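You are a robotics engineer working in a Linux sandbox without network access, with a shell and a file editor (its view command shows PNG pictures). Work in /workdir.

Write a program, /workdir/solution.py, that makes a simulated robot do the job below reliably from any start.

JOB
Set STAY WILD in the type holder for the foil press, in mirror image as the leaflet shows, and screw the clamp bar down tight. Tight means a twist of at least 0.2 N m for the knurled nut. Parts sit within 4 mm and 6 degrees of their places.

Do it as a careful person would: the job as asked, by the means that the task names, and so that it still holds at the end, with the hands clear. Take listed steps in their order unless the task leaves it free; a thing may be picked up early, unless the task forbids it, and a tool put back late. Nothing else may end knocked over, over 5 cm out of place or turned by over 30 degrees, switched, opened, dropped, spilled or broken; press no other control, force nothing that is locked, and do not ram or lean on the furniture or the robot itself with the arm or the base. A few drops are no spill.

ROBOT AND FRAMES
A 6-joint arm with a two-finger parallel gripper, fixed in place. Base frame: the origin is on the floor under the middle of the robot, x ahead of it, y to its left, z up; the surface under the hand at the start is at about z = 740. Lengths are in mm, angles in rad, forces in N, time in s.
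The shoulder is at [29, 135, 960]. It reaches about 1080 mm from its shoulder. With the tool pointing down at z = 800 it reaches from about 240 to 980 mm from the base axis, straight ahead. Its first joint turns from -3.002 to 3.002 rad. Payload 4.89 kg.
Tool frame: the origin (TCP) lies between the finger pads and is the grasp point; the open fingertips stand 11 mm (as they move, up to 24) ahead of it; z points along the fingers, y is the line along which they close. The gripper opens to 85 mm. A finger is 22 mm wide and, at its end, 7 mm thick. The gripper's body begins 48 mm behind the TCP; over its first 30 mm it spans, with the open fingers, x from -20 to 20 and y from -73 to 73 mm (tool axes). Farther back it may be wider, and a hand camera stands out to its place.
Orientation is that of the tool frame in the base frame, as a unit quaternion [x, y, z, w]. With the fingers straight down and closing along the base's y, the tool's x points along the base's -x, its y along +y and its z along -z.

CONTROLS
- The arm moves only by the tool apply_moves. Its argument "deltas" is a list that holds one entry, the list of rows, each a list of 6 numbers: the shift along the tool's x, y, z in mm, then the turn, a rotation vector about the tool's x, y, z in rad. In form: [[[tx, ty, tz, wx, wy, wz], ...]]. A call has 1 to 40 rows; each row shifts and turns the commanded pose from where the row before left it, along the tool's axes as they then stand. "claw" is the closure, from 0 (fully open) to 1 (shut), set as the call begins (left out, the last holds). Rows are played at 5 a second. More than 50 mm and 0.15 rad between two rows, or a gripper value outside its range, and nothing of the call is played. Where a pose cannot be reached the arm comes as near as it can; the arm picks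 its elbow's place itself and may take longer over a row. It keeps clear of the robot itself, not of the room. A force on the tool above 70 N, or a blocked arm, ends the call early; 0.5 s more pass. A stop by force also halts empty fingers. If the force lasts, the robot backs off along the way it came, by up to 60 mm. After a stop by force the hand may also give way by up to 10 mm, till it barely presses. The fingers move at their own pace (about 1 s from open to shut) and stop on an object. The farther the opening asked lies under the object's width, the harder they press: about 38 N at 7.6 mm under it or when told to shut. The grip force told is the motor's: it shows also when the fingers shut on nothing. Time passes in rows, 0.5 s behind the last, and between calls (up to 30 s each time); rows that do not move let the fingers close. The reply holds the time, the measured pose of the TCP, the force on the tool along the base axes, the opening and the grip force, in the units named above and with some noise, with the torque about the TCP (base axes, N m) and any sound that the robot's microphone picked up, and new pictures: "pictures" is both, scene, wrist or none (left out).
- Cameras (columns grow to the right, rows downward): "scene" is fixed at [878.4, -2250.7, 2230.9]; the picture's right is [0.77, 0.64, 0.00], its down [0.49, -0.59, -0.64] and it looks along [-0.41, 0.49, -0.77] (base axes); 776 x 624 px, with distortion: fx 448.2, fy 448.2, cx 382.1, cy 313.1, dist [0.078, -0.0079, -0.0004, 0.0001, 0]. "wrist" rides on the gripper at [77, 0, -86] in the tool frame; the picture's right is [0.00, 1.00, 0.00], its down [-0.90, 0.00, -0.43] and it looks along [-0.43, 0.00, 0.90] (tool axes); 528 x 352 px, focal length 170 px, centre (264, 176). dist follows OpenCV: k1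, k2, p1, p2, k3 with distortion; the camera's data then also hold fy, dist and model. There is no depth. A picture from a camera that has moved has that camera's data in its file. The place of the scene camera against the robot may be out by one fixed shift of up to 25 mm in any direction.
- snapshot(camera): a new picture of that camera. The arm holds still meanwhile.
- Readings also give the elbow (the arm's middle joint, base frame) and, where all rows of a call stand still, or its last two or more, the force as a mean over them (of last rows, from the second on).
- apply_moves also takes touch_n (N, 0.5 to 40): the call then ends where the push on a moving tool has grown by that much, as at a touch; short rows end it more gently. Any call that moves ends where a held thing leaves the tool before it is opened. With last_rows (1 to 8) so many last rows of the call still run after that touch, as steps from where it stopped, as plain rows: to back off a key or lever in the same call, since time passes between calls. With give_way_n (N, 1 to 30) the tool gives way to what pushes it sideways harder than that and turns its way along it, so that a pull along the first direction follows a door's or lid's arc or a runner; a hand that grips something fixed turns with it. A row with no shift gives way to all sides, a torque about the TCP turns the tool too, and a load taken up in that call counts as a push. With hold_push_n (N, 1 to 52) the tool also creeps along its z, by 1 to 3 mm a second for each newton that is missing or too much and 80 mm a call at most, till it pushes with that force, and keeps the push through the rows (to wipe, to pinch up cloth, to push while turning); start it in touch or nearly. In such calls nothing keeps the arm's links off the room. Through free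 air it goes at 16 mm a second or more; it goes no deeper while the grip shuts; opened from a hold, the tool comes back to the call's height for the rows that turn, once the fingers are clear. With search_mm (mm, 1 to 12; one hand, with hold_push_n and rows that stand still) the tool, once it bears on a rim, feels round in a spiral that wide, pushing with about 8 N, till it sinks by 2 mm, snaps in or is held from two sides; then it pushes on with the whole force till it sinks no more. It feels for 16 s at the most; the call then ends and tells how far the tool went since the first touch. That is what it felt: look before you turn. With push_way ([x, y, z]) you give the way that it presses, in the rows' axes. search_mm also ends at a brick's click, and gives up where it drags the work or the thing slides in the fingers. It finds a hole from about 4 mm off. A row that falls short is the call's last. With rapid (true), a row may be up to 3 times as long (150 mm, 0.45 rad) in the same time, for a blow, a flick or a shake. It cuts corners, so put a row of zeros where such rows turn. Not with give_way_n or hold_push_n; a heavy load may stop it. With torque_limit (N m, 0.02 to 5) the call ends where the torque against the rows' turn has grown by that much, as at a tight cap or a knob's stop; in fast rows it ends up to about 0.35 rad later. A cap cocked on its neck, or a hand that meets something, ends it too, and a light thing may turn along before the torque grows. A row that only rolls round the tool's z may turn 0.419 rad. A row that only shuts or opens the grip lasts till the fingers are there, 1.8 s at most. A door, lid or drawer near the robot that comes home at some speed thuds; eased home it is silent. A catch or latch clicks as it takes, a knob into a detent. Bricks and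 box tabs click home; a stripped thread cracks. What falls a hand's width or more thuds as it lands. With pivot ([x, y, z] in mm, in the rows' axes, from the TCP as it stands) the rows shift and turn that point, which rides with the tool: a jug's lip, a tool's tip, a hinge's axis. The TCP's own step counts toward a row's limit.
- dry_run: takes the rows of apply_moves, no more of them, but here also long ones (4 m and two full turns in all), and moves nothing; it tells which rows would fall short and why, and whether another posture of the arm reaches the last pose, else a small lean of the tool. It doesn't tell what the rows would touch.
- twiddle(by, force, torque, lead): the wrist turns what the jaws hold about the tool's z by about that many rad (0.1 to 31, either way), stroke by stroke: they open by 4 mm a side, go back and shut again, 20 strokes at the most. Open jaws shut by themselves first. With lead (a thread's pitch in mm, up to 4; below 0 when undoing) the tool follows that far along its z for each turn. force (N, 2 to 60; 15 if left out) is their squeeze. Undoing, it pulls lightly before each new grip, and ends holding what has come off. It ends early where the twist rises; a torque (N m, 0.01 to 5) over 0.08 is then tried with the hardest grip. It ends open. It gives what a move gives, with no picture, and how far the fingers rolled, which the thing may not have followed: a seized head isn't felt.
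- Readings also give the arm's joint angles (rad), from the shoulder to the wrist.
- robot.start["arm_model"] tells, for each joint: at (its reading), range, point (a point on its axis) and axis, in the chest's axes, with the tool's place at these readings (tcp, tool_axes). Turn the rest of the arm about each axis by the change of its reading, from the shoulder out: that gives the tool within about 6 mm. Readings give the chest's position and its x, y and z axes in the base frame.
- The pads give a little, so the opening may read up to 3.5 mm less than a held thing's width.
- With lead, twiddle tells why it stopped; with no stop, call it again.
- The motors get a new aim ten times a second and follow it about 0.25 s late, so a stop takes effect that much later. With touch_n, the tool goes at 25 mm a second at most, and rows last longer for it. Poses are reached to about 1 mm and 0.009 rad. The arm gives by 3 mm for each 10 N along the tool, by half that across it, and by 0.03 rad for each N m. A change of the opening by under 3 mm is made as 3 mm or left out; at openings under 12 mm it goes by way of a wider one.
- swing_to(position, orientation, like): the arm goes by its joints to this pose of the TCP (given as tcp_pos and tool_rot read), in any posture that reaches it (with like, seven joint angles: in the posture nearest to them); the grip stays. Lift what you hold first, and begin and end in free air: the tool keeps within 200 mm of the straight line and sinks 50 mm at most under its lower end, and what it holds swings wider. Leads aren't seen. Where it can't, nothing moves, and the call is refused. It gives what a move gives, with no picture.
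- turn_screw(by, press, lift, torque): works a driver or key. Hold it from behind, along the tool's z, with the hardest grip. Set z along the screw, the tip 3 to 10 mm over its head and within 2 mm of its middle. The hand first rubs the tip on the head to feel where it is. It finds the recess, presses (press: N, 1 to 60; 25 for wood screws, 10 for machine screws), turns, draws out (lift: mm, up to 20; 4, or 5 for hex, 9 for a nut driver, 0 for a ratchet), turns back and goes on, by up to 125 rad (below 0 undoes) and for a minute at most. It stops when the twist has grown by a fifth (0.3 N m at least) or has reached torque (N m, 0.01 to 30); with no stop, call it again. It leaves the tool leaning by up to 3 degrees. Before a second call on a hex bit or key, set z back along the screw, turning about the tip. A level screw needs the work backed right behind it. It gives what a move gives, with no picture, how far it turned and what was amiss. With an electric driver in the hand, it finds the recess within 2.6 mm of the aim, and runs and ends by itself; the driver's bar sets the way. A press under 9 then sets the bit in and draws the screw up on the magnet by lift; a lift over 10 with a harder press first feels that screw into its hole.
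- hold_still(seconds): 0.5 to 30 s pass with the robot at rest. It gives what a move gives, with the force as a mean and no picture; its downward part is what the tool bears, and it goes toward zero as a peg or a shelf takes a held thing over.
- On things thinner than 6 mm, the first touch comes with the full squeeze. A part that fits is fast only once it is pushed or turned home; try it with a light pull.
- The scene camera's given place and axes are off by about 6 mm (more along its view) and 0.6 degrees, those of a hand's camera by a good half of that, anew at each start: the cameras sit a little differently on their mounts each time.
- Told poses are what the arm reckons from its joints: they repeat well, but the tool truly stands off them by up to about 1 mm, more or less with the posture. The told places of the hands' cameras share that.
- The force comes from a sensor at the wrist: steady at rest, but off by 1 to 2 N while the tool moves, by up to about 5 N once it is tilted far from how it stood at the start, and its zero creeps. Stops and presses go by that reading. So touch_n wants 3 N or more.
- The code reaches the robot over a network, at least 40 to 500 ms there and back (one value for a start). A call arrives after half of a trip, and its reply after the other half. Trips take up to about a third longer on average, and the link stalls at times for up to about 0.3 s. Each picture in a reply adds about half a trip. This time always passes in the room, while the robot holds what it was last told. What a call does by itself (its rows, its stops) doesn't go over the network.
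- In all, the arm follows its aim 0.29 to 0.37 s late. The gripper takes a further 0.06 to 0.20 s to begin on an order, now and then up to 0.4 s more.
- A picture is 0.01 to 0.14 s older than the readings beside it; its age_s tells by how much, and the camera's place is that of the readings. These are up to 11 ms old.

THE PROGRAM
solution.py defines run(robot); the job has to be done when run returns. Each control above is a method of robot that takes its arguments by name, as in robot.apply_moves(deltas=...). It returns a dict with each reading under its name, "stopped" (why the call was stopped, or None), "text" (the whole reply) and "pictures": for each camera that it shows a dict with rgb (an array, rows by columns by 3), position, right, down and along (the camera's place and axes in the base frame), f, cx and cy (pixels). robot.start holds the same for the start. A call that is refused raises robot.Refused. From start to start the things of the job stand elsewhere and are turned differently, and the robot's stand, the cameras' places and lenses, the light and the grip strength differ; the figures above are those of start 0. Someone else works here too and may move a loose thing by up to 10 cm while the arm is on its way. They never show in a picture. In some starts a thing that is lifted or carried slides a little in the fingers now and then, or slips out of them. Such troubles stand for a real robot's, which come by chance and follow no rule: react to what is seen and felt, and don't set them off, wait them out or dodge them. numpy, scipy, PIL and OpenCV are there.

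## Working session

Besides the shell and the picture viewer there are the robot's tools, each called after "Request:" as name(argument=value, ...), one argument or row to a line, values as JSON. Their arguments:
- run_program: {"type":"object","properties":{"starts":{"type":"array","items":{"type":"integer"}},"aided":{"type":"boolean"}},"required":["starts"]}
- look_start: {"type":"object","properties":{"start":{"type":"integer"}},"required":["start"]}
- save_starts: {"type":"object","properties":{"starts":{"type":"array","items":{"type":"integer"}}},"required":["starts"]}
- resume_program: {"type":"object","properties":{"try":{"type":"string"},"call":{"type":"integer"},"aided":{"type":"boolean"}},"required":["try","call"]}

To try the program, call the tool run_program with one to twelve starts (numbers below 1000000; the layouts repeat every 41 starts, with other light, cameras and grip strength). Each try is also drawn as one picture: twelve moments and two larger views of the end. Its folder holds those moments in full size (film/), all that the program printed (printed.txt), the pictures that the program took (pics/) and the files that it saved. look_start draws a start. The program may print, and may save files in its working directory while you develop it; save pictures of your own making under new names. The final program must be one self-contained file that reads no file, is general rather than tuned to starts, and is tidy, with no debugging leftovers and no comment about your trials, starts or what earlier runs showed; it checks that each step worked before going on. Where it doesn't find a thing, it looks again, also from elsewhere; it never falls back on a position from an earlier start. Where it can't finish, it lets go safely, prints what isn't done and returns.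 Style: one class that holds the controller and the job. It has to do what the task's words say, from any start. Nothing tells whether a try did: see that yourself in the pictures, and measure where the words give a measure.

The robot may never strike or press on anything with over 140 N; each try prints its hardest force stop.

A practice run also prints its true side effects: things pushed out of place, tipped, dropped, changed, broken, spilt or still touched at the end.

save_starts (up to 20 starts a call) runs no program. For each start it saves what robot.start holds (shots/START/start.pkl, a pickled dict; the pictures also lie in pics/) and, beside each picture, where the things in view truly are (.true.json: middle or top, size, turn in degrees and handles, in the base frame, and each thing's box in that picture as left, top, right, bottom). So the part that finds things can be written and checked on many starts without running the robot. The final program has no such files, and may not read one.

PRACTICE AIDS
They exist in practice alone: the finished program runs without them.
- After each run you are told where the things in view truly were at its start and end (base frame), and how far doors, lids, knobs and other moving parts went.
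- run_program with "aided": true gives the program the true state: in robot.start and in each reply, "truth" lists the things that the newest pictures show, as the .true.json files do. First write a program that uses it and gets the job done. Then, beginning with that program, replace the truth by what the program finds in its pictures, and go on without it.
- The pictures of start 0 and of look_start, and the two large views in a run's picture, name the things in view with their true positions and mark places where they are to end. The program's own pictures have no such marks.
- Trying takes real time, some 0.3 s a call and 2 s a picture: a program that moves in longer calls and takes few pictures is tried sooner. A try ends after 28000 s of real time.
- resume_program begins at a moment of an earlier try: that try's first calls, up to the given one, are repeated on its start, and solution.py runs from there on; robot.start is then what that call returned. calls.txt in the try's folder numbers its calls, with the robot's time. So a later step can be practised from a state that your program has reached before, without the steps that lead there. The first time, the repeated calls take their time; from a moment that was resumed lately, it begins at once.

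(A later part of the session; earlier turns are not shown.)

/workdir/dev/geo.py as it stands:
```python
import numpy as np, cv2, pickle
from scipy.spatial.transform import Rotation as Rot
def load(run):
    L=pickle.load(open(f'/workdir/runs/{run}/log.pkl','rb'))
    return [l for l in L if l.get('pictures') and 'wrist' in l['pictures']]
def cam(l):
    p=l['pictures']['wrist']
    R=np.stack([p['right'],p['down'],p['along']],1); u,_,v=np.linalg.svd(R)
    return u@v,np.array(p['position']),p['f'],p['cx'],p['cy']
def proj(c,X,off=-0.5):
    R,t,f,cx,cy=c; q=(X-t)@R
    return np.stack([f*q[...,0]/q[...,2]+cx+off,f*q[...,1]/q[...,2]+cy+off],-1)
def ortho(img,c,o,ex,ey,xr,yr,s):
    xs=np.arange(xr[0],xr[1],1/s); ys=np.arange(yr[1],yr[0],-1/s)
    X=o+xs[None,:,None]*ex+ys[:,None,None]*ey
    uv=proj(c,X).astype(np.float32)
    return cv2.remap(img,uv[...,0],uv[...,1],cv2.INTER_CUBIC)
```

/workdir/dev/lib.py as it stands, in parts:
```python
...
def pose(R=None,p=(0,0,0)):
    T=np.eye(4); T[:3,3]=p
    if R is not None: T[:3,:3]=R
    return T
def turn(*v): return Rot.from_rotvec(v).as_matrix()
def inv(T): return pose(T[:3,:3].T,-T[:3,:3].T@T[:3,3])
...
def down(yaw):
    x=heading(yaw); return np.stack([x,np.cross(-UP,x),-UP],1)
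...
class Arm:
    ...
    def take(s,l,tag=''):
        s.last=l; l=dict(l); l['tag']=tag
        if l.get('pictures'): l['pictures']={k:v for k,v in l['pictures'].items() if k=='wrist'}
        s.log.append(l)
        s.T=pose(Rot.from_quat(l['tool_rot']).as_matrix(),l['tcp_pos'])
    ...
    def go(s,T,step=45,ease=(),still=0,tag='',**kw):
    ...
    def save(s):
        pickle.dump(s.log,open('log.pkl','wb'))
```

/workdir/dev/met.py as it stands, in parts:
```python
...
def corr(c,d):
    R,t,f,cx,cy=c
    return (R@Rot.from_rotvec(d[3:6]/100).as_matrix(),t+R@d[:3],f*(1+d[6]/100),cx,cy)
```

View /workdir/dev/m.png

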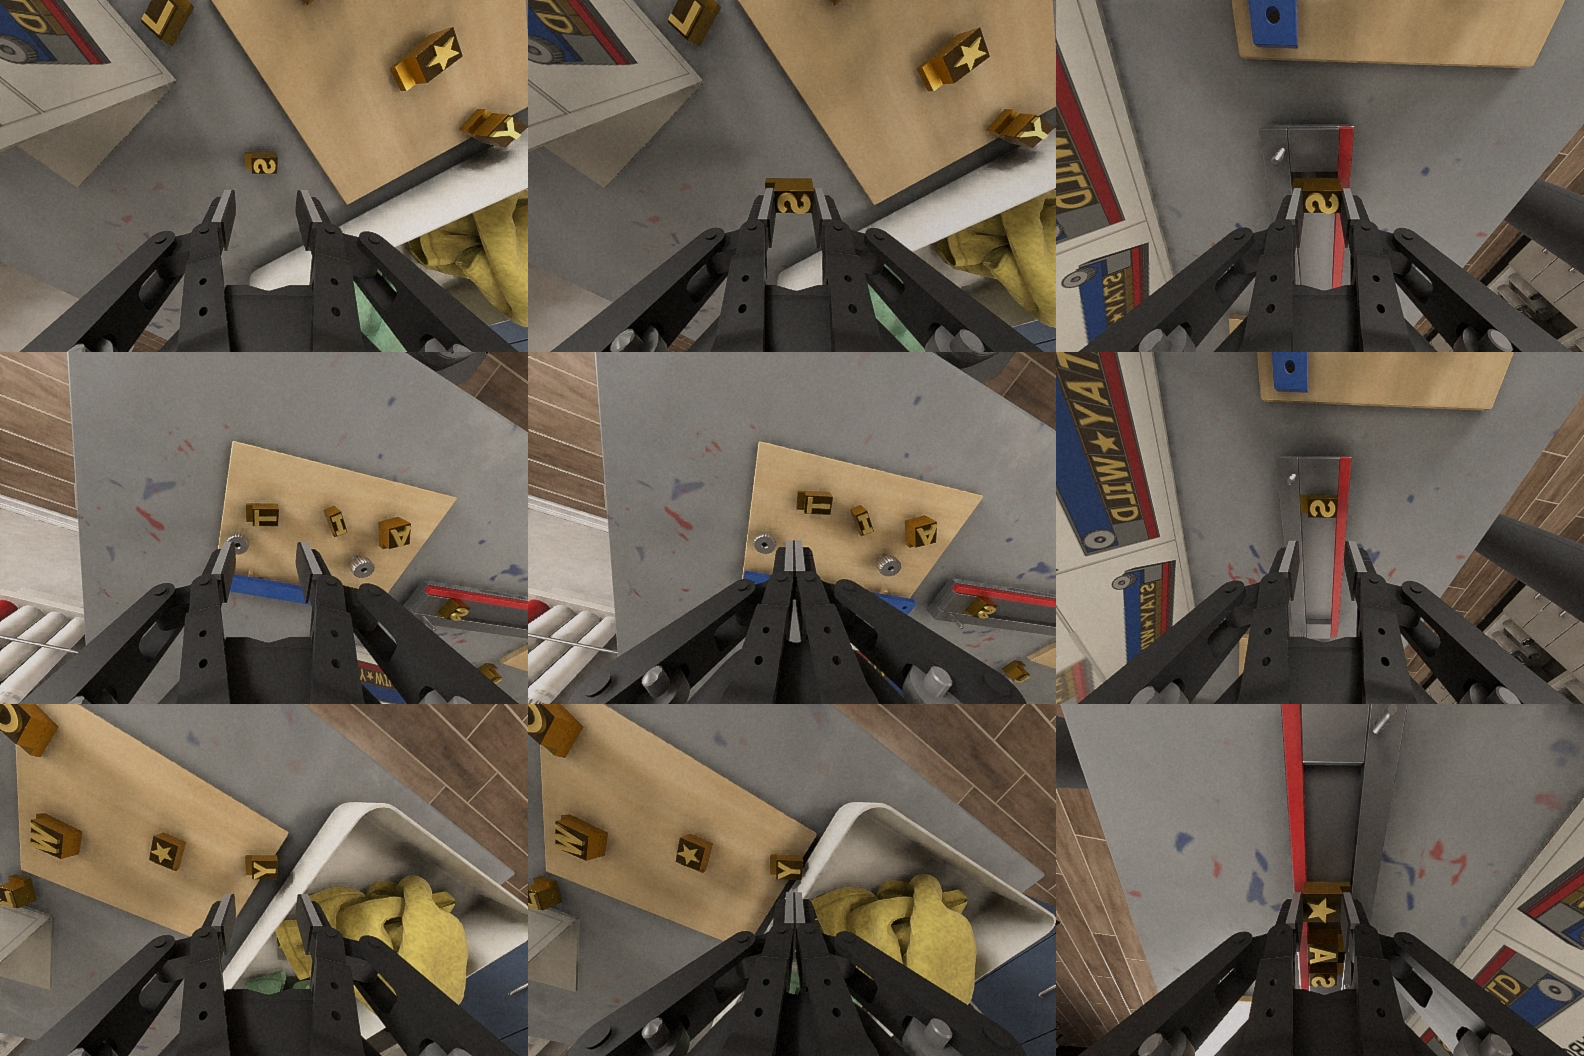

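```bash
cd /workdir/dev
cat > t4.py <<'EOF'
from met import *
L=load('005_start19'); x=np.load('he19.npy'); he=x[:7].copy(); print(x.round(2))
R=Rot.from_rotvec([0,0,x[10]/100]).as_matrix(); t=np.array([547,487,740.])+x[7:10]
out=[]
for sx in (1,-1):
    row=[]
    for l in L[:13]:
        c=corr(cam(l),he); p=t+R@[sx*112.5,20,39.5]; u=proj(c,p); d=np.linalg.norm(p-c[1])
        if 10<u[0]<518 and 10<u[1]<200 and d<200 and (p-c[1])@c[0][:,2]>20:
            im=ortho(l['pictures']['wrist']['rgb'],c,t+[0,0,39.5],R[:,0],R[:,1],(sx*112.5-12,sx*112.5+12),(8,32),12)
            im=np.clip(im*1.2,0,255).astype(np.uint8)
            cv2.circle(im,(144,144),36,(255,0,0),1); cv2.circle(im,(144,144),1,(255,0,0),-1); row.append(im)
    while len(row)<6: row.append(np.zeros_like(row[0]))
    out.append(np.hstack(row[:6]))
# side views
ims=[cv2.resize(L[i]['pictures']['wrist']['rgb'][:220,120:408],None,fx=2,fy=2,interpolation=cv2.INTER_CUBIC) for i in (7,9,11,31,32,33)]
out.append(np.hstack(ims[:3])); out.append(np.hstack(ims[3:]))
cv2.imwrite('m.png',np.vstack(out)[:,:,::-1])
EOF
python t4.py
```

```text
[-1.8500e+00  5.0300e+00 -7.7000e-01 -1.8000e-01  2.9000e-01 -3.4000e-01
  6.0000e-02  2.5000e-01  3.4000e-01  4.8200e+00 -5.9040e+01 -3.3190e+01
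 -2.2640e+01  1.6170e+01  9.6750e+01  1.5010e+01  1.8450e+01  9.5200e+00
  1.3004e+02]
```

View /workdir/dev/m.png

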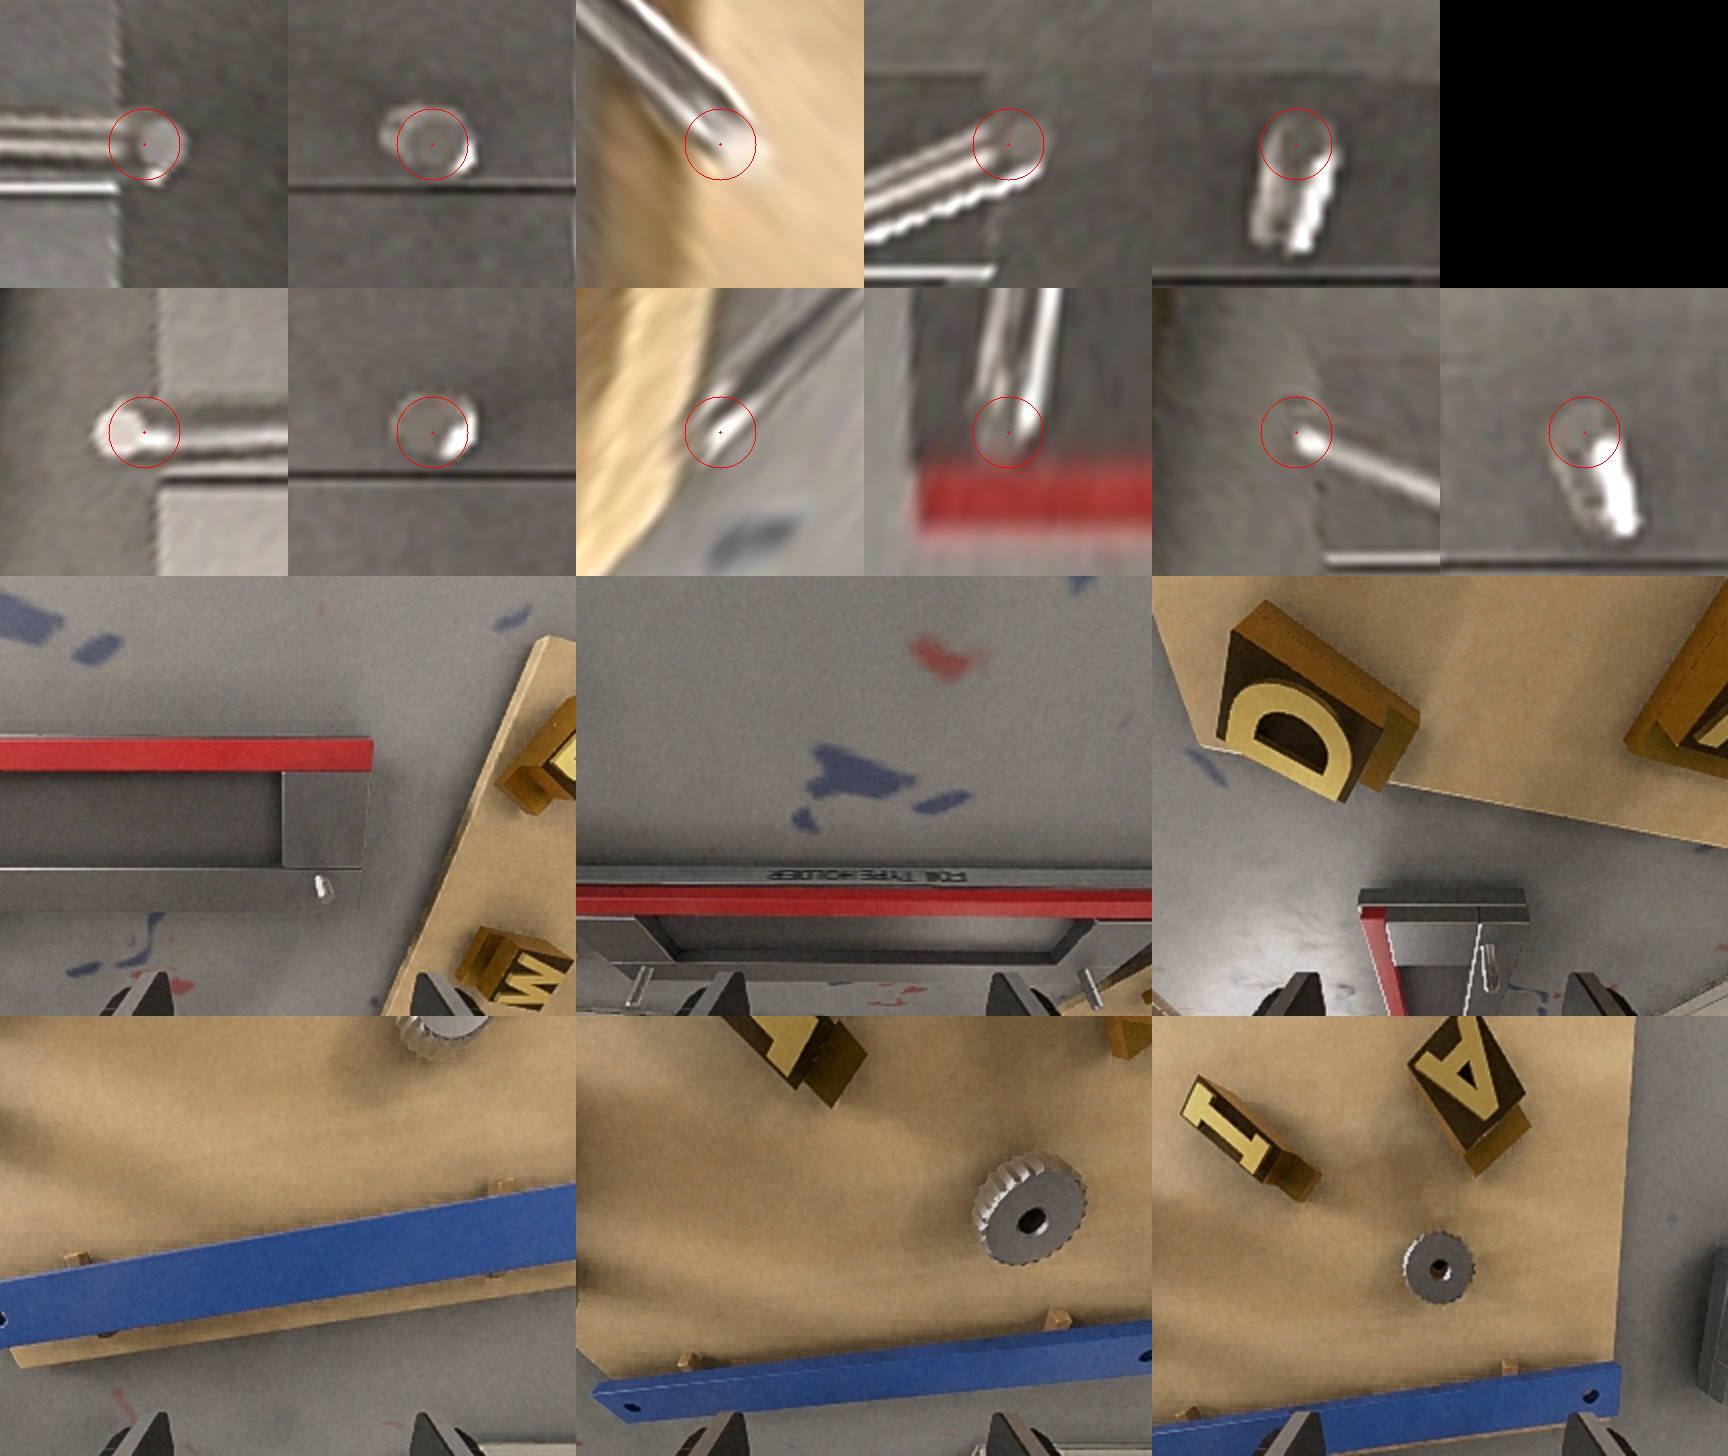

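```bash
cd /workdir && cat > dev/e2.py <<'EOF'
def tip_ahead(w): return 24-57.15+np.sqrt(57.15**2-(w/2-6.2)**2)
def run(robot):
    A=Arm(robot); out=open('out.txt','w')
    import builtins; _p=builtins.print; builtins.print=lambda *a,**k:_p(*a,file=out,flush=True)
    try: job(robot,A)
    finally: A.save(); builtins.print=_p
def job(robot,A):
    def truth():
        l=robot.snapshot(camera='scene'); return l['truth']
    def get(n): return [t for t in truth() if t['name']==n]
    def fr(t,z): return pose(turn(0,0,np.radians(t['yaw'])),(*t['centre'][:2],z))
    def sh(x=0,y=0,z=0): return pose(None,(x,y,z))
    H=pose(turn(0,0,np.radians(-33.85)),(547,487,740))@sh(-.4,-.45)
    def rep(l):
        print('   in H',np.round((inv(H)@A.T)[:3,3],2),'F',np.round(H[:3,:3].T@l['wrist_force'],1),'M',np.round(H[:3,:3].T@l['wrist_torque'],2),'w',l['grip_width'],l['finger_force'],'|',[s for s in l['text'].split('\n') if s.split(':')[0] not in ('t','tcp_pos','tool_rot','wrist_force','wrist_torque','grip_width','finger_force','joint angles','elbow','chest position','chest axes',"joints allow a turn about the tool's z of")]); return l
    def rel(v,step,tag,**kw): return rep(A.go(pose(A.T[:3,:3],A.T[:3,3]+H[:3,:3]@v),step=step,tag=tag,**kw))
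    rel([0,0,30],40,'up')
    B=fr(get('clamp bar')[0],756)
    G=pose(down(np.pi),(0,0,2+tip_ahead(25)))
    A.go(B@sh(z=70)@G,claw=1-42/85,ease=(.4,.1),tag='hover',pictures='wrist')
    rep(A.go(B@G,step=5,still=1,tag='down',touch_n=6,pictures='wrist'))
    rep(A.go(A.T,claw=1,tag='shut'))
    rep(A.go(B@sh(z=90)@G,tag='lift',still=3,pictures='wrist'))
    P=H@sh(0,20.2,43)
    rep(A.go(P@sh(z=50)@G,ease=(.4,.1),tag='over'))
    rep(A.go(P@sh(z=4)@G,step=10,ease=(.4,.1),still=1,tag='near',pictures='wrist'))
    l=rel([0,0,-13],1,'seat',touch_n=5,pictures='wrist')
    if l['stopped'] and (inv(H)@A.T)[2,3]>43+G[2,3]-4:
        A.take(robot.apply_moves(deltas=[[[0]*6]*5],hold_push_n=8,search_mm=4,pictures='wrist'),'search'); rep(A.last)
    print(get('clamp bar'))
    rep(A.go(A.T,claw=1-33/85,tag='open',still=3))
    rel([0,0,60],20,'leave',pictures='wrist')
    print(get('clamp bar'),get('type holder'))
    for k,sx in enumerate((1,-1)):
        N=get('knurled nut'); print(N)
        t=[n for n in N if n['foot_top_z'][0]<750][0]; B=pose(turn(0,0,np.radians(-36)),(*t['centre'][:2],748))
        G=pose(down(np.pi),(0,0,11+tip_ahead(25)))
        A.go(B@sh(z=70)@G,claw=1-38/85,ease=(.4,.1),tag='hover',pictures='wrist')
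        rep(A.go(B@G,step=5,still=1,tag='down',touch_n=6,pictures='wrist'))
        rep(A.go(A.T,claw=1,tag='shut'))
        rep(A.go(B@sh(z=90)@G,tag='lift',still=3,pictures='wrist'))
        P=H@sh(112.5*sx,20.2,43)
        rep(A.go(P@sh(z=50)@G,ease=(.4,.1),tag='over'))
        rep(A.go(P@sh(z=4)@G,step=10,ease=(.4,.1),still=1,tag='near',pictures='wrist'))
        l=rel([0,0,-13],1,'seat',touch_n=5,pictures='wrist')
        if k:
            A.take(robot.apply_moves(deltas=[[[0]*6]*5],hold_push_n=8,search_mm=3,pictures='wrist'),'search'); rep(A.last)
        for j in range(7):
            A.take(robot.twiddle(by=31,force=15,torque=0.3,lead=1.0),'tw'); print(A.last['t']); rep(A.last); print(get('knurled nut'),get('type holder'))
            if 'twist' in A.last['text']: break
        rel([0,0,60],20,'leave',pictures='wrist')
EOF
cat dev/lib.py dev/e2.py > solution.py
```

```text
(no output)
```

Request:
resume_program(
  try="008_start19",
  call=200,
  aided=true,
)

```text
start 19: the program ran to its end; ended at 1256 s after 63 calls; force stops 0; side effects: none; picture: runs/009_start19/film.png
truly, at the start (base frame, mm): type holder middle [547.0, 487.0, 761.0], turned -34.0 degrees; letter s type block middle [430.0, 817.0, 752.0], turned -83.0 degrees; letter t type block middle [814.0, 194.0, 760.0], turned -113.0 degrees; letter a type block middle [679.0, 279.0, 760.0], turned -5.0 degrees; letter y type block middle [209.0, 750.0, 760.0], turned -106.0 degrees; star type block middle [305.0, 707.0, 760.0], turned -41.0 degrees; letter w type block middle [411.0, 657.0, 760.0], turned -137.0 degrees; letter i type block middle [739.0, 237.0, 760.0], turned 3.0 degrees; letter l type block middle [519.0, 700.0, 752.0], turned 145.0 degrees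; letter d type block middle [365.0, 577.0, 760.0], turned -68.0 degrees; clamp bar middle [806.0, 330.0, 760.0], turned -36.0 degrees; knurled nut middle [723.0, 308.0, 758.0], turned -36.0 degrees; knurled nut middle [854.0, 215.0, 758.0], turned -36.0 degrees; clamp bar board middle [765.0, 271.0, 748.0], turned -36.0 degrees
truly, at the end (base frame, mm): type holder middle [547.0, 487.0, 761.0], turned -34.0 degrees; letter s type block middle [617.0, 436.0, 765.0], turned -34.0 degrees; letter a type block middle [586.0, 456.0, 765.0], turned -34.0 degrees; letter y type block middle [212.0, 747.0, 760.0], turned -108.0 degrees; star type block middle [548.0, 481.0, 765.0], turned -34.0 degrees; letter w type block middle [525.0, 496.0, 765.0], turned -34.0 degrees; letter i type block middle [507.0, 509.0, 765.0], turned -34.0 degrees; letter l type block middle [494.0, 517.0, 765.0], turned -34.0 degrees; letter d type block middle [474.0, 531.0, 765.0], turned -34.0 degrees; clamp bar middle [558.0, 504.0, 766.0], turned -34.0 degrees; knurled nut middle [652.0, 441.0, 780.0], turned -47.0 degrees; knurled nut middle [464.0, 567.0, 780.0], turned -38.0 degrees; type board middle [332.0, 700.0, 744.0], turned -46.0 degrees; foil type leaflet middle [736.0, 666.0, 873.0], turned -45.0 degrees; clamp bar board middle [765.0, 271.0, 748.0], turned -36.0 degrees
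```

```bash
cd /workdir && d=$(ls -d runs/009*); cut -c1-520 $d/out.txt | grep -v " go \["
```

```text
   in H [-86.14  -7.86 138.  ] F [ 0.4  0.1 -0.6] M [-0.03  0.09  0.01] w 35.5 0.1 | []
   in H [304.84  14.03  42.  ] F [ 0.1 -0.2 -0.1] M [0.03 0.02 0.02] w 42.3 0.1 | []
   in H [304.76  13.97  42.  ] F [ 0.3 -0.3 -0.3] M [ 0.07 -0.11  0.03] w 24.8 23.8 | ['mean force: [0.05, -0.36, -0.03]']
   in H [303.9  14.  131.4] F [ 0.3 -0.4 -2. ] M [0.07 0.05 0.  ] w 24.8 23.8 | ['mean force: [-0.43, -0.57, -1.63]']
   in H [1.000e-02 2.114e+01 1.197e+02] F [ 0.6 -0.1 -1.9] M [0.03 0.09 0.  ] w 24.8 23.5 | []
   in H [ 0.34 20.28 72.7 ] F [ 0.3 -0.5 -1.3] M [0.07 0.08 0.02] w 24.8 23.8 | []
   in H [ 0.43 20.34 60.5 ] F [ 0.4 -0.1  0.2] M [-0.01  0.07  0.03] w 24.8 24.1 | []
[{'name': 'clamp bar', 'centre': [558.0, 504.0, 776.0], 'size': [252.0, 25.0, 8.0], 'yaw': -34.0, 'tilt': 0, 'foot_top_z': [772.0, 780.0]}]
   in H [ 0.59 20.45 59.8 ] F [0.1 0.4 1.2] M [0.03 0.04 0.02] w 33.2 0.0 | ['mean force: [0.45, 0.09, 0.92]']
   in H [  0.54  19.81 119.7 ] F [-0.2 -0.5 -0.6] M [ 0.07 -0.02 -0.01] w 33.7 0.1 | []
[{'name': 'clamp bar', 'centre': [558.0, 504.0, 766.0], 'size': [252.0, 25.0, 8.0], 'yaw': -34.0, 'tilt': 0, 'foot_top_z': [762.0, 770.0]}] [{'name': 'type holder', 'centre': [547.0, 487.0, 761.0], 'size': [260.0, 70.0, 43.0], 'yaw': -34.0, 'tilt': 0, 'foot_top_z': [740.0, 783.0]}]
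[{'name': 'knurled nut', 'centre': [724.0, 308.0, 758.0], 'size': [25.0, 25.0, 21.0], 'yaw': -36.0, 'tilt': 0, 'foot_top_z': [748.0, 769.0]}]
   in H [247.22 -49.78  42.2 ] F [ 0.6 -0.5  0.1] M [0.06 0.11 0.02] w 38.4 0.1 | []
   in H [247.22 -49.78  42.3 ] F [ 0.6 -0.2  0.1] M [0.03 0.09 0.03] w 25.2 24.1 | ['mean force: [0.35, -0.41, 0.13]']
   in H [246.72 -49.76 133.2 ] F [ 0.2 -0.1 -1.5] M [0.04 0.04 0.  ] w 25.2 24.0 | ['mean force: [-0.25, -0.32, -1.13]']
   in H [112.81  21.18 127.3 ] F [ 0.4 -0.2 -1. ] M [0.06 0.06 0.01] w 25.2 23.8 | []
   in H [112.17  20.15  81.1 ] F [ 0.2 -0.2 -0.9] M [0.05 0.06 0.02] w 25.2 23.3 | []
   in H [113.14  19.96  70.8 ] F [ 0.3 -0.5  0. ] M [ 0.09 -0.    0.  ] w 25.2 23.5 | ["stopped in row 13: the force on the tool changed by as much as was asked; the commanded pose now lies on the row's line, as far along as the tool got"]
592.1
   in H [113.92  19.16  68.9 ] F [ 0.1 -0.4 -0.6] M [0.08 0.03 0.  ] w 38.4 0.1 | ['mean force: [-0.3, -0.42, -0.45]', 'fingers rolled: 17.279', 'strokes: 7']
[{'name': 'knurled nut', 'centre': [652.0, 441.0, 784.0], 'size': [25.0, 25.0, 21.0], 'yaw': 57.0, 'tilt': 0, 'foot_top_z': [773.0, 794.0]}] [{'name': 'type holder', 'centre': [547.0, 487.0, 761.0], 'size': [260.0, 70.0, 43.0], 'yaw': -34.0, 'tilt': 0, 'foot_top_z': [740.0, 783.0]}]
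658.8
   in H [114.    19.93  67.6 ] F [ 0.6 -0.9 -0.4] M [0.14 0.11 0.03] w 38.4 0.0 | ['mean force: [-0.22, -0.79, -0.34]', 'fingers rolled: 15.708', 'strokes: 6']
[{'name': 'knurled nut', 'centre': [652.0, 441.0, 781.0], 'size': [25.0, 25.0, 21.0], 'yaw': -121.0, 'tilt': 0, 'foot_top_z': [771.0, 792.0]}] [{'name': 'type holder', 'centre': [547.0, 487.0, 761.0], 'size': [260.0, 70.0, 43.0], 'yaw': -34.0, 'tilt': 0, 'foot_top_z': [740.0, 783.0]}]
727.5
   in H [113.59  20.37  66.5 ] F [ 0.6 -0.7 -0.6] M [0.11 0.11 0.  ] w 39.3 0.0 | ['mean force: [-0.04, -0.73, -0.44]', 'fingers rolled: 12.462', 'strokes: 6']
[{'name': 'knurled nut', 'centre': [652.0, 441.0, 780.0], 'size': [25.0, 25.0, 21.0], 'yaw': -40.0, 'tilt': 0, 'foot_top_z': [770.0, 791.0]}] [{'name': 'type holder', 'centre': [547.0, 487.0, 761.0], 'size': [260.0, 70.0, 43.0], 'yaw': -34.0, 'tilt': 0, 'foot_top_z': [740.0, 783.0]}]
791.0
   in H [114.34  19.43  65.4 ] F [ 0.2 -0.6 -0.5] M [0.09 0.08 0.01] w 37.2 0.1 | ['mean force: [-0.3, -0.54, -0.46]', 'fingers rolled: 13.788', 'strokes: 5']
[{'name': 'knurled nut', 'centre': [652.0, 441.0, 780.0], 'size': [25.0, 25.0, 21.0], 'yaw': -42.0, 'tilt': 0, 'foot_top_z': [770.0, 791.0]}] [{'name': 'type holder', 'centre': [547.0, 487.0, 761.0], 'size': [260.0, 70.0, 43.0], 'yaw': -34.0, 'tilt': 0, 'foot_top_z': [740.0, 783.0]}]
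859.4
   in H [114.28  19.52  64.9 ] F [ 0.4 -0.8 -0.6] M [0.16 0.09 0.03] w 38.1 0.1 | ['mean force: [-0.06, -0.94, -0.32]', 'fingers rolled: 12.566', 'strokes: 7']
[{'name': 'knurled nut', 'centre': [652.0, 441.0, 780.0], 'size': [25.0, 25.0, 21.0], 'yaw': -44.0, 'tilt': 0, 'foot_top_z': [770.0, 791.0]}] [{'name': 'type holder', 'centre': [547.0, 487.0, 761.0], 'size': [260.0, 70.0, 43.0], 'yaw': -34.0, 'tilt': 0, 'foot_top_z': [740.0, 783.0]}]
933.0
   in H [114.    19.93  64.4 ] F [ 0.3 -0.9  0.1] M [ 0.14  0.07 -0.02] w 38.1 0.0 | ['mean force: [-0.1, -0.91, -0.15]', 'fingers rolled: 15.708', 'strokes: 6']
[{'name': 'knurled nut', 'centre': [652.0, 441.0, 780.0], 'size': [25.0, 25.0, 21.0], 'yaw': -46.0, 'tilt': 0, 'foot_top_z': [770.0, 791.0]}] [{'name': 'type holder', 'centre': [547.0, 487.0, 761.0], 'size': [260.0, 70.0, 43.0], 'yaw': -34.0, 'tilt': 0, 'foot_top_z': [740.0, 783.0]}]
999.2
   in H [113.89  19.74  64.5 ] F [ 0.4 -0.9 -0.4] M [0.16 0.07 0.  ] w 38.4 0.0 | ['mean force: [-0.24, -0.83, -0.45]', 'fingers rolled: 7.261', 'strokes: 6', 'stopped: the twist at the wrist rose to the torque asked for']
[{'name': 'knurled nut', 'centre': [652.0, 441.0, 780.0], 'size': [25.0, 25.0, 21.0], 'yaw': -47.0, 'tilt': 0, 'foot_top_z': [770.0, 791.0]}] [{'name': 'type holder', 'centre': [547.0, 487.0, 761.0], 'size': [260.0, 70.0, 43.0], 'yaw': -34.0, 'tilt': 0, 'foot_top_z': [740.0, 783.0]}]
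   in H [113.78  19.54 123.9 ] F [ 0.4 -0.7 -0.4] M [ 0.14  0.08 -0.01] w 38.4 0.1 | []
[{'name': 'knurled nut', 'centre': [652.0, 441.0, 780.0], 'size': [25.0, 25.0, 21.0], 'yaw': -47.0, 'tilt': 0, 'foot_top_z': [770.0, 791.0]}, {'name': 'knurled nut', 'centre': [854.0, 215.0, 758.0], 'size': [25.0, 25.0, 21.0], 'yaw': -36.0, 'tilt': 0, 'foot_top_z': [748.0, 769.0]}]
   in H [406.93 -54.88  42.6 ] F [ 0.6 -0.9 -0.3] M [0.15 0.12 0.  ] w 38.4 0.0 | []
   in H [406.93 -54.88  42.7 ] F [ 0.4 -0.9 -0.3] M [0.15 0.09 0.  ] w 25.2 23.5 | ['mean force: [-0.23, -0.88, -0.25]']
   in H [407.12 -54.27 132.7 ] F [ 0.1 -0.7 -1.1] M [0.13 0.05 0.  ] w 25.2 24.1 | ['mean force: [-0.62, -0.81, -0.76]']
   in H [-113.01   21.79  127.3 ] F [ 0.9 -0.7 -0.9] M [0.14 0.15 0.01] w 25.2 23.7 | []
   in H [-112.32   20.58   82.3 ] F [ 0.4 -0.6 -0.7] M [0.1  0.09 0.  ] w 25.2 23.1 | []
   in H [-112.59   20.63   71.3 ] F [ 0.  -0.6  0. ] M [0.13 0.06 0.02] w 25.2 23.6 | ["stopped in row 13: the force on the tool changed by as much as was asked; the commanded pose now lies on the row's line, as far along as the tool got"]
   in H [-112.62   20.49   70.4 ] F [ 0.4  1.  -0.2] M [ 0.12  0.11 -0.03] w 25.2 23.7 | ['mean force: [-0.37, -1.98, 7.19]', 'the tool went since the first touch: [-0.1, -0.2, -0.7]', 'stopped in row 5: it sank and bears again, or is held from two sides; the commanded pose is now the measured one']
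1098.7
   in H [-111.7    20.02   67.9 ] F [ 0.3 -1.2 -0.4] M [0.21 0.09 0.01] w 38.4 0.0 | ['mean force: [-0.55, -0.92, -0.36]', 'fingers rolled: 16.93', 'strokes: 6']
[{'name': 'knurled nut', 'centre': [652.0, 441.0, 780.0], 'size': [25.0, 25.0, 21.0], 'yaw': -47.0, 'tilt': 0, 'foot_top_z': [770.0, 791.0]}, {'name': 'knurled nut', 'centre': [464.0, 567.0, 784.0], 'size': [25.0, 25.0, 21.0], 'yaw': 86.0, 'tilt': 0, 'foot_top_z': [773.0, 794.0]}] [{'name': 'type holder', 'centre': [547.0, 487.0, 761.0], 'size': [260.0, 70.0, 43.0], 'yaw': -34.0, 'tilt': 0, 'foot_top_z': [740.0, 783.0]}]
1164.9
   in H [-112.18   20.91   65.6 ] F [ 0.5 -0.5  0.5] M [0.11 0.11 0.  ] w 38.1 0.0 | ['mean force: [0.26, -0.82, 0.22]', 'fingers rolled: 15.708', 'strokes: 6']
[{'name': 'knurled nut', 'centre': [652.0, 441.0, 780.0], 'size': [25.0, 25.0, 21.0], 'yaw': -47.0, 'tilt': 0, 'foot_top_z': [770.0, 791.0]}, {'name': 'knurled nut', 'centre': [464.0, 567.0, 781.0], 'size': [25.0, 25.0, 21.0], 'yaw': -89.0, 'tilt': 0, 'foot_top_z': [771.0, 792.0]}] [{'name': 'type holder', 'centre': [547.0, 487.0, 761.0], 'size': [260.0, 70.0, 43.0], 'yaw': -34.0, 'tilt': 0, 'foot_top_z': [740.0, 783.0]}]
1252.5
   in H [-112.15   20.69   64.6 ] F [ 0.  -0.9 -0.3] M [ 0.18  0.02 -0.02] w 37.6 0.1 | ['mean force: [-0.28, -0.89, -0.34]', 'fingers rolled: 11.065', 'strokes: 9', 'stopped: the twist at the wrist rose to the torque asked for']
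[{'name': 'knurled nut', 'centre': [652.0, 441.0, 780.0], 'size': [25.0, 25.0, 21.0], 'yaw': -47.0, 'tilt': 0, 'foot_top_z': [770.0, 791.0]}, {'name': 'knurled nut', 'centre': [464.0, 567.0, 780.0], 'size': [25.0, 25.0, 21.0], 'yaw': -38.0, 'tilt': 0, 'foot_top_z': [770.0, 791.0]}] [{'name': 'type holder', 'centre': [547.0, 487.0, 761.0], 'size': [260.0, 70.0, 43.0], 'yaw': -34.0, 'tilt': 0, 'foot_top_z': [740.0, 783.0]}]
   in H [-112.23   20.63  125.1 ] F [ 0.4 -0.8 -0.9] M [0.13 0.09 0.  ] w 37.6 0.0 | []
```

```bash
cd /workdir && grep -n twiddle runs/009_start19/calls.txt | head -4
cat > dev/e3.py <<'EOF'
def run(robot):
    A=Arm(robot); out=open('out.txt','w')
    import builtins; _p=builtins.print; builtins.print=lambda *a,**k:_p(*a,file=out,flush=True)
    try: job(robot,A)
    finally: A.save(); builtins.print=_p
def job(robot,A):
    def nut(): return [(t['centre'],t['yaw']) for t in robot.snapshot(camera='scene')['truth'] if 'nut' in t['name'] or 'holder' in t['name']]
    def rep(l):
        A.take(l)
        print(l['t'],l['tcp_pos'],'q7',l['joint angles'][-1],'F',l['wrist_force'],'M',l['wrist_torque'],'w',l['grip_width'],l['finger_force'],'|',[s for s in l['text'].split('\n') if s.split(':')[0] not in ('t','tcp_pos','tool_rot','wrist_force','wrist_torque','grip_width','finger_force','joint angles','elbow','chest position','chest axes',"joints allow a turn about the tool's z of")]); return l
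    print(nut())
    for j in range(3):
        l=rep(robot.twiddle(by=31,force=45,torque=0.3,lead=1.0)); print(nut())
        if l['stopped']: break
    print('stopped',l['stopped'])
    rep(robot.apply_moves(deltas=[[[0,0,0,0,0,-.1]]*3+[[0,0,0,0,0,.02]]*2]))
    rep(robot.apply_moves(deltas=[[[0]*6]],claw=1))
    for j in range(14):
        l=rep(robot.apply_moves(deltas=[[[0,0,0,0,0,.008],[0]*6]]))
        if abs(l['wrist_torque'][2])>.5: break
    print(nut())
    rep(robot.apply_moves(deltas=[[[0]*6]],claw=.55))
    rep(robot.apply_moves(deltas=[[[0,0,0,0,0,-.1]]*3+[[0,0,0,0,0,.02]]*2]))
    rep(robot.apply_moves(deltas=[[[0]*6]],claw=1))
    rep(robot.apply_moves(deltas=[[[0,0,0,0,0,.006]]*40],torque_limit=.3))
    print(nut())
    rep(robot.apply_moves(deltas=[[[0]*6]],claw=.55))
EOF
cat dev/lib.py dev/e3.py > solution.py
```

```text
223:223 592.1 s twiddle
226:226 658.8 s twiddle
229:229 727.5 s twiddle
232:232 791.0 s twiddle
```

Request:
resume_program(
  try="009_start19",
  call=226,
  aided=true,
)

```text
start 19: the program ran to its end; ended at 915 s after 30 calls; force stops 0; side effects: none; picture: runs/010_start19/film.png
truly, at the start (base frame, mm): type holder middle [547.0, 487.0, 761.0], turned -34.0 degrees; letter s type block middle [430.0, 817.0, 752.0], turned -83.0 degrees; letter t type block middle [814.0, 194.0, 760.0], turned -113.0 degrees; letter a type block middle [679.0, 279.0, 760.0], turned -5.0 degrees; letter y type block middle [209.0, 750.0, 760.0], turned -106.0 degrees; star type block middle [305.0, 707.0, 760.0], turned -41.0 degrees; letter w type block middle [411.0, 657.0, 760.0], turned -137.0 degrees; letter i type block middle [739.0, 237.0, 760.0], turned 3.0 degrees; letter l type block middle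 [519.0, 700.0, 752.0], turned 145.0 degrees; letter d type block middle [365.0, 577.0, 760.0], turned -68.0 degrees; clamp bar middle [806.0, 330.0, 760.0], turned -36.0 degrees; knurled nut middle [723.0, 308.0, 758.0], turned -36.0 degrees; knurled nut middle [854.0, 215.0, 758.0], turned -36.0 degrees; clamp bar board middle [765.0, 271.0, 748.0], turned -36.0 degrees
truly, at the end (base frame, mm): type holder middle [547.0, 487.0, 761.0], turned -34.0 degrees; letter s type block middle [617.0, 436.0, 765.0], turned -34.0 degrees; letter t type block middle [784.0, 192.0, 760.0], turned -116.0 degrees; letter a type block middle [586.0, 456.0, 765.0], turned -34.0 degrees; letter y type block middle [212.0, 747.0, 760.0], turned -108.0 degrees; star type block middle [548.0, 481.0, 765.0], turned -34.0 degrees; letter w type block middle [525.0, 496.0, 765.0], turned -34.0 degrees; letter i type block middle [507.0, 509.0, 765.0], turned -34.0 degrees; letter l type block middle [494.0, 517.0, 765.0], turned -34.0 degrees; letter d type block middle [474.0, 531.0, 765.0], turned -34.0 degrees; clamp bar middle [558.0, 504.0, 766.0], turned -34.0 degrees; knurled nut middle [652.0, 441.0, 780.0], turned -44.0 degrees; knurled nut middle [854.0, 215.0, 758.0], turned -36.0 degrees; clamp bar board middle [765.0, 271.0, 748.0], turned -36.0 degrees; foil type leaflet middle [736.0, 666.0, 873.0], turned -45.0 degrees; type board middle [332.0, 700.0, 744.0], turned -46.0 degrees
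```

```bash
cd /workdir && d=$(ls -d runs/010*); cut -c1-420 $d/out.txt
```

```text
[([547.0, 487.0, 761.0], -34.0)]
730.2 [652.3, 440.3, 807.6] q7 2.58 F [0.1, -0.6, -0.3] M [0.11, 0.03, 0.01] w 38.4 0.0 | ['mean force: [-0.15, -0.52, -0.26]', 'fingers rolled: 15.708', 'strokes: 6']
[([547.0, 487.0, 761.0], -34.0)]
804.2 [652.6, 440.0, 807.1] q7 2.539 F [0.0, -0.8, -0.1] M [0.15, 0.02, 0.0] w 38.1 0.0 | ['mean force: [-0.02, -0.94, -0.16]', 'fingers rolled: 15.708', 'strokes: 6']
[([547.0, 487.0, 761.0], -34.0)]
867.6 [652.3, 439.7, 805.7] q7 2.698 F [0.0, -0.7, -0.4] M [0.15, 0.01, 0.0] w 37.6 0.1 | ['mean force: [-0.11, -0.78, -0.56]', 'fingers rolled: 12.741', 'strokes: 5']
[([547.0, 487.0, 761.0], -34.0), ([652.0, 441.0, 780.0], -44.0)]
stopped None
870.6 [652.8, 439.4, 805.7] q7 2.436 F [0.2, -0.5, -0.2] M [0.09, 0.04, 0.02] w 37.6 0.1 | []
872.5 [652.3, 439.6, 805.8] q7 2.436 F [-3.3, 0.0, 0.8] M [0.12, -0.01, 0.04] w 24.8 23.8 | ['mean force: [-1.56, -0.22, 0.17]']
874.1 [652.3, 439.5, 805.8] q7 2.445 F [-3.7, 0.4, -0.2] M [0.18, 0.01, 0.01] w 24.8 23.9 | []
875.8 [652.3, 439.5, 805.8] q7 2.447 F [-3.4, 0.6, -0.2] M [0.22, -0.06, -0.03] w 24.8 23.6 | []
877.7 [652.2, 439.5, 805.8] q7 2.459 F [-3.0, -0.2, 0.5] M [0.15, 0.03, 0.02] w 24.8 24.6 | []
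879.3 [652.2, 439.4, 805.8] q7 2.468 F [-2.8, 0.3, -0.2] M [0.18, -0.01, -0.02] w 24.8 23.7 | []
880.9 [652.2, 439.4, 805.8] q7 2.477 F [-0.2, -0.6, 0.0] M [0.18, 0.01, 0.01] w 24.8 23.9 | []
882.5 [652.2, 439.4, 805.8] q7 2.487 F [0.0, -0.4, -0.1] M [0.15, -0.11, 0.04] w 24.8 23.6 | []
884.0 [652.2, 439.4, 805.8] q7 2.487 F [0.1, -0.2, 0.0] M [0.14, 0.07, -0.02] w 24.8 23.3 | []
885.6 [652.2, 439.3, 805.8] q7 2.494 F [-2.7, 1.0, -0.2] M [0.1, -0.03, 0.05] w 24.8 23.5 | []
887.2 [652.2, 439.3, 805.8] q7 2.503 F [-0.3, -0.4, -0.1] M [0.13, 0.03, 0.08] w 24.8 24.0 | []
888.8 [652.2, 439.3, 805.8] q7 2.513 F [-0.2, -0.6, 0.0] M [0.14, -0.03, 0.11] w 24.5 23.7 | []
890.5 [652.2, 439.4, 805.8] q7 2.519 F [-0.4, -0.8, -0.1] M [0.15, -0.04, 0.13] w 24.5 23.7 | []
892.1 [652.2, 439.3, 805.8] q7 2.524 F [-3.1, 0.5, 0.3] M [0.11, -0.05, 0.13] w 24.5 23.7 | []
893.7 [652.2, 439.3, 805.8] q7 2.538 F [-0.6, -0.5, -0.1] M [0.13, -0.03, 0.15] w 24.5 23.7 | []
895.4 [652.2, 439.3, 805.8] q7 2.543 F [-0.4, -0.9, 0.0] M [0.16, -0.05, 0.16] w 24.5 23.4 | []
[([547.0, 487.0, 761.0], -34.0)]
898.1 [652.2, 439.3, 805.8] q7 2.545 F [-0.3, -0.8, -0.3] M [0.14, -0.04, 0.0] w 38.1 0.1 | ['mean force: [-0.24, -0.81, -0.23]']
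900.2 [652.6, 439.2, 806.0] q7 2.286 F [-0.1, -0.7, 0.0] M [0.12, -0.01, 0.0] w 38.1 0.2 | []
902.0 [652.2, 439.3, 806.0] q7 2.286 F [-1.6, -0.2, -0.1] M [0.21, 0.06, -0.01] w 25.2 23.8 | ['mean force: [-1.35, -0.57, 0.1]']
911.7 [652.2, 439.4, 805.9] q7 2.522 F [-3.5, 0.6, 0.1] M [0.11, -0.1, 0.1] w 24.5 23.6 | []
[([547.0, 487.0, 761.0], -34.0)]
914.5 [652.6, 439.2, 806.0] q7 2.524 F [-0.1, -0.6, -0.1] M [0.13, -0.02, 0.01] w 38.1 0.1 | ['mean force: [-0.75, -0.68, 0.05]']
```

```bash
cd /workdir && cat > dev/e3.py <<'EOF'
def run(robot):
    A=Arm(robot); out=open('out.txt','w')
    import builtins; _p=builtins.print; builtins.print=lambda *a,**k:_p(*a,file=out,flush=True)
    try: job(robot,A)
    finally: A.save(); builtins.print=_p
def job(robot,A):
    def nut():
        l=robot.snapshot(camera='wrist'); A.take(dict(A.last,pictures=l['pictures']))
        return [(t['centre'],t['yaw']) for t in l['truth'] if 'nut' in t['name'] and t['centre'][2]>770]
    def rep(l):
        A.take(l)
        print(l['t'],l['tcp_pos'],'q7',l['joint angles'][-1],'F',l['wrist_force'],'M',l['wrist_torque'][2],'w',l['grip_width'],l['finger_force'],'|',[s for s in l['text'].split('\n') if s.split(':')[0] not in ('t','tcp_pos','tool_rot','wrist_force','wrist_torque','grip_width','finger_force','joint angles','elbow','chest position','chest axes',"joints allow a turn about the tool's z of")]); return l
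    print(nut())
    def to(z,q):
        T=A.T.copy(); T[2,3]=z+23.4; T[:3,:3]=T[:3,:3]@turn(0,0,q-A.last['joint angles'][-1]); A.go(T,ease=(.3,.1),still=1)
    to(775.5,-1.5)
    rep(robot.apply_moves(deltas=[[[0]*6]],claw=1))
    for j in range(10):
        l=rep(robot.apply_moves(deltas=[[[0,0,0,0,0,.03]]*12],torque_limit=.25)); print(nut())
        if l['stopped']: break
    for j in range(8):
        l=rep(robot.apply_moves(deltas=[[[0,0,0,0,0,.01]]*4])); print(nut())
        if abs(l['wrist_torque'][2])>.45: break
    rep(robot.apply_moves(deltas=[[[0]*6]],claw=.55))
    print(nut())
    for j in range(2):
        l=rep(robot.twiddle(by=3,force=45,torque=0.3,lead=1.0)); print(nut())
EOF
cat dev/lib.py dev/e3.py > solution.py; grep twiddle runs/010_start19/calls.txt
```

```text
223 592.2 s twiddle
226 658.6 s twiddle
228 730.2 s twiddle
230 804.2 s twiddle
232 867.6 s twiddle
```

Request:
resume_program(
  try="010_start19",
  call=228,
  aided=true,
)

```text
start 19: the program ran to its end; ended at 818 s after 27 calls; force stops 0; side effects: none; picture: runs/011_start19/film.png
truly, at the start (base frame, mm): type holder middle [547.0, 487.0, 761.0], turned -34.0 degrees; letter s type block middle [430.0, 817.0, 752.0], turned -83.0 degrees; letter t type block middle [814.0, 194.0, 760.0], turned -113.0 degrees; letter a type block middle [679.0, 279.0, 760.0], turned -5.0 degrees; letter y type block middle [209.0, 750.0, 760.0], turned -106.0 degrees; star type block middle [305.0, 707.0, 760.0], turned -41.0 degrees; letter w type block middle [411.0, 657.0, 760.0], turned -137.0 degrees; letter i type block middle [739.0, 237.0, 760.0], turned 3.0 degrees; letter l type block middle [519.0, 700.0, 752.0], turned 145.0 degrees; letter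 d type block middle [365.0, 577.0, 760.0], turned -68.0 degrees; clamp bar middle [806.0, 330.0, 760.0], turned -36.0 degrees; knurled nut middle [723.0, 308.0, 758.0], turned -36.0 degrees; knurled nut middle [854.0, 215.0, 758.0], turned -36.0 degrees; clamp bar board middle [765.0, 271.0, 748.0], turned -36.0 degrees
truly, at the end (base frame, mm): type holder middle [547.0, 487.0, 761.0], turned -34.0 degrees; letter s type block middle [616.0, 435.0, 765.0], turned -34.0 degrees; letter a type block middle [586.0, 456.0, 765.0], turned -34.0 degrees; letter y type block middle [212.0, 747.0, 760.0], turned -108.0 degrees; star type block middle [548.0, 481.0, 765.0], turned -34.0 degrees; letter w type block middle [525.0, 496.0, 765.0], turned -34.0 degrees; letter i type block middle [507.0, 509.0, 765.0], turned -34.0 degrees; letter l type block middle [494.0, 517.0, 765.0], turned -34.0 degrees; letter d type block middle [474.0, 531.0, 765.0], turned -34.0 degrees; clamp bar middle [558.0, 504.0, 766.0], turned -34.0 degrees; knurled nut middle [652.0, 441.0, 780.0], turned -43.0 degrees; clamp bar board middle [765.0, 271.0, 748.0], turned -36.0 degrees; foil type leaflet middle [736.0, 666.0, 873.0], turned -45.0 degrees; type board middle [332.0, 700.0, 744.0], turned -46.0 degrees
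```

```bash
cd /workdir && d=$(ls -d runs/011*); cut -c1-320 $d/out.txt
```

```text
[([652.0, 441.0, 780.0], -40.0)]
 go [652.4 440.3 798.9] err [0.09 0.57 0.3 ] rot [0.0032 0.0043 0.0055] F [0.0, -0.8, -0.5] w 38.4 t 738.8 None
740.7 [652.1, 440.1, 798.7] q7 -1.501 F [1.9, 0.2, -0.2] M -0.02 w 25.2 23.8 | ['mean force: [0.56, -0.42, 0.05]']
745.0 [652.2, 440.2, 798.5] q7 -1.155 F [-0.8, -0.7, -0.2] M -0.12 w 24.5 23.2 | ['stopped in row 12: the torque grew by the amount asked; the commanded pose is now the measured one']
[([652.0, 441.0, 780.0], -40.0)]
747.8 [652.2, 440.2, 798.5] q7 -1.133 F [-0.2, -1.1, -0.1] M 0.33 w 24.8 24.2 | []
[([652.0, 441.0, 780.0], -41.0)]
750.6 [652.2, 440.2, 798.5] q7 -1.093 F [-0.8, -0.7, 0.5] M 0.27 w 24.8 24.0 | []
[([652.0, 441.0, 780.0], -41.0)]
753.4 [652.2, 440.3, 798.4] q7 -1.051 F [-0.4, -0.8, 0.5] M 0.23 w 24.8 23.9 | []
[([652.0, 441.0, 780.0], -41.0)]
756.2 [652.2, 440.3, 798.4] q7 -1.012 F [0.2, -0.7, -0.4] M 0.21 w 25.2 24.4 | []
[([652.0, 441.0, 780.0], -42.0)]
759.0 [652.2, 440.3, 798.4] q7 -0.967 F [-0.8, -0.8, 0.1] M 0.19 w 25.2 23.4 | []
[([652.0, 441.0, 780.0], -42.0)]
761.9 [652.2, 440.3, 798.3] q7 -0.932 F [-0.4, -0.6, 0.1] M 0.17 w 25.2 23.3 | []
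[([652.0, 441.0, 780.0], -42.0)]
764.7 [652.2, 440.3, 798.3] q7 -0.892 F [0.1, -0.3, -0.3] M 0.14 w 25.2 23.3 | []
[([652.0, 441.0, 780.0], -42.0)]
767.4 [652.3, 440.3, 798.3] q7 -0.852 F [-0.4, -0.6, -0.4] M 0.11 w 25.2 23.2 | []
[([652.0, 441.0, 780.0], -42.0)]
770.0 [652.3, 440.2, 798.4] q7 -0.85 F [0.4, -1.0, 0.0] M 0.0 w 38.1 0.0 | ['mean force: [0.13, -0.8, -0.06]']
[([652.0, 441.0, 780.0], -42.0)]
789.0 [652.3, 440.2, 797.8] q7 2.138 F [-0.5, -0.5, -0.2] M 0.02 w 38.1 0.1 | ['mean force: [-0.41, -0.61, -0.51]', 'fingers rolled: 3.002', 'strokes: 3']
[([652.0, 441.0, 780.0], -43.0)]
817.3 [653.1, 440.2, 797.3] q7 1.986 F [-0.1, -1.1, -0.5] M 0.0 w 37.6 0.1 | ['mean force: [-0.62, -1.11, -0.31]', 'fingers rolled: 3.002', 'strokes: 3']
[([652.0, 441.0, 780.0], -43.0)]
```

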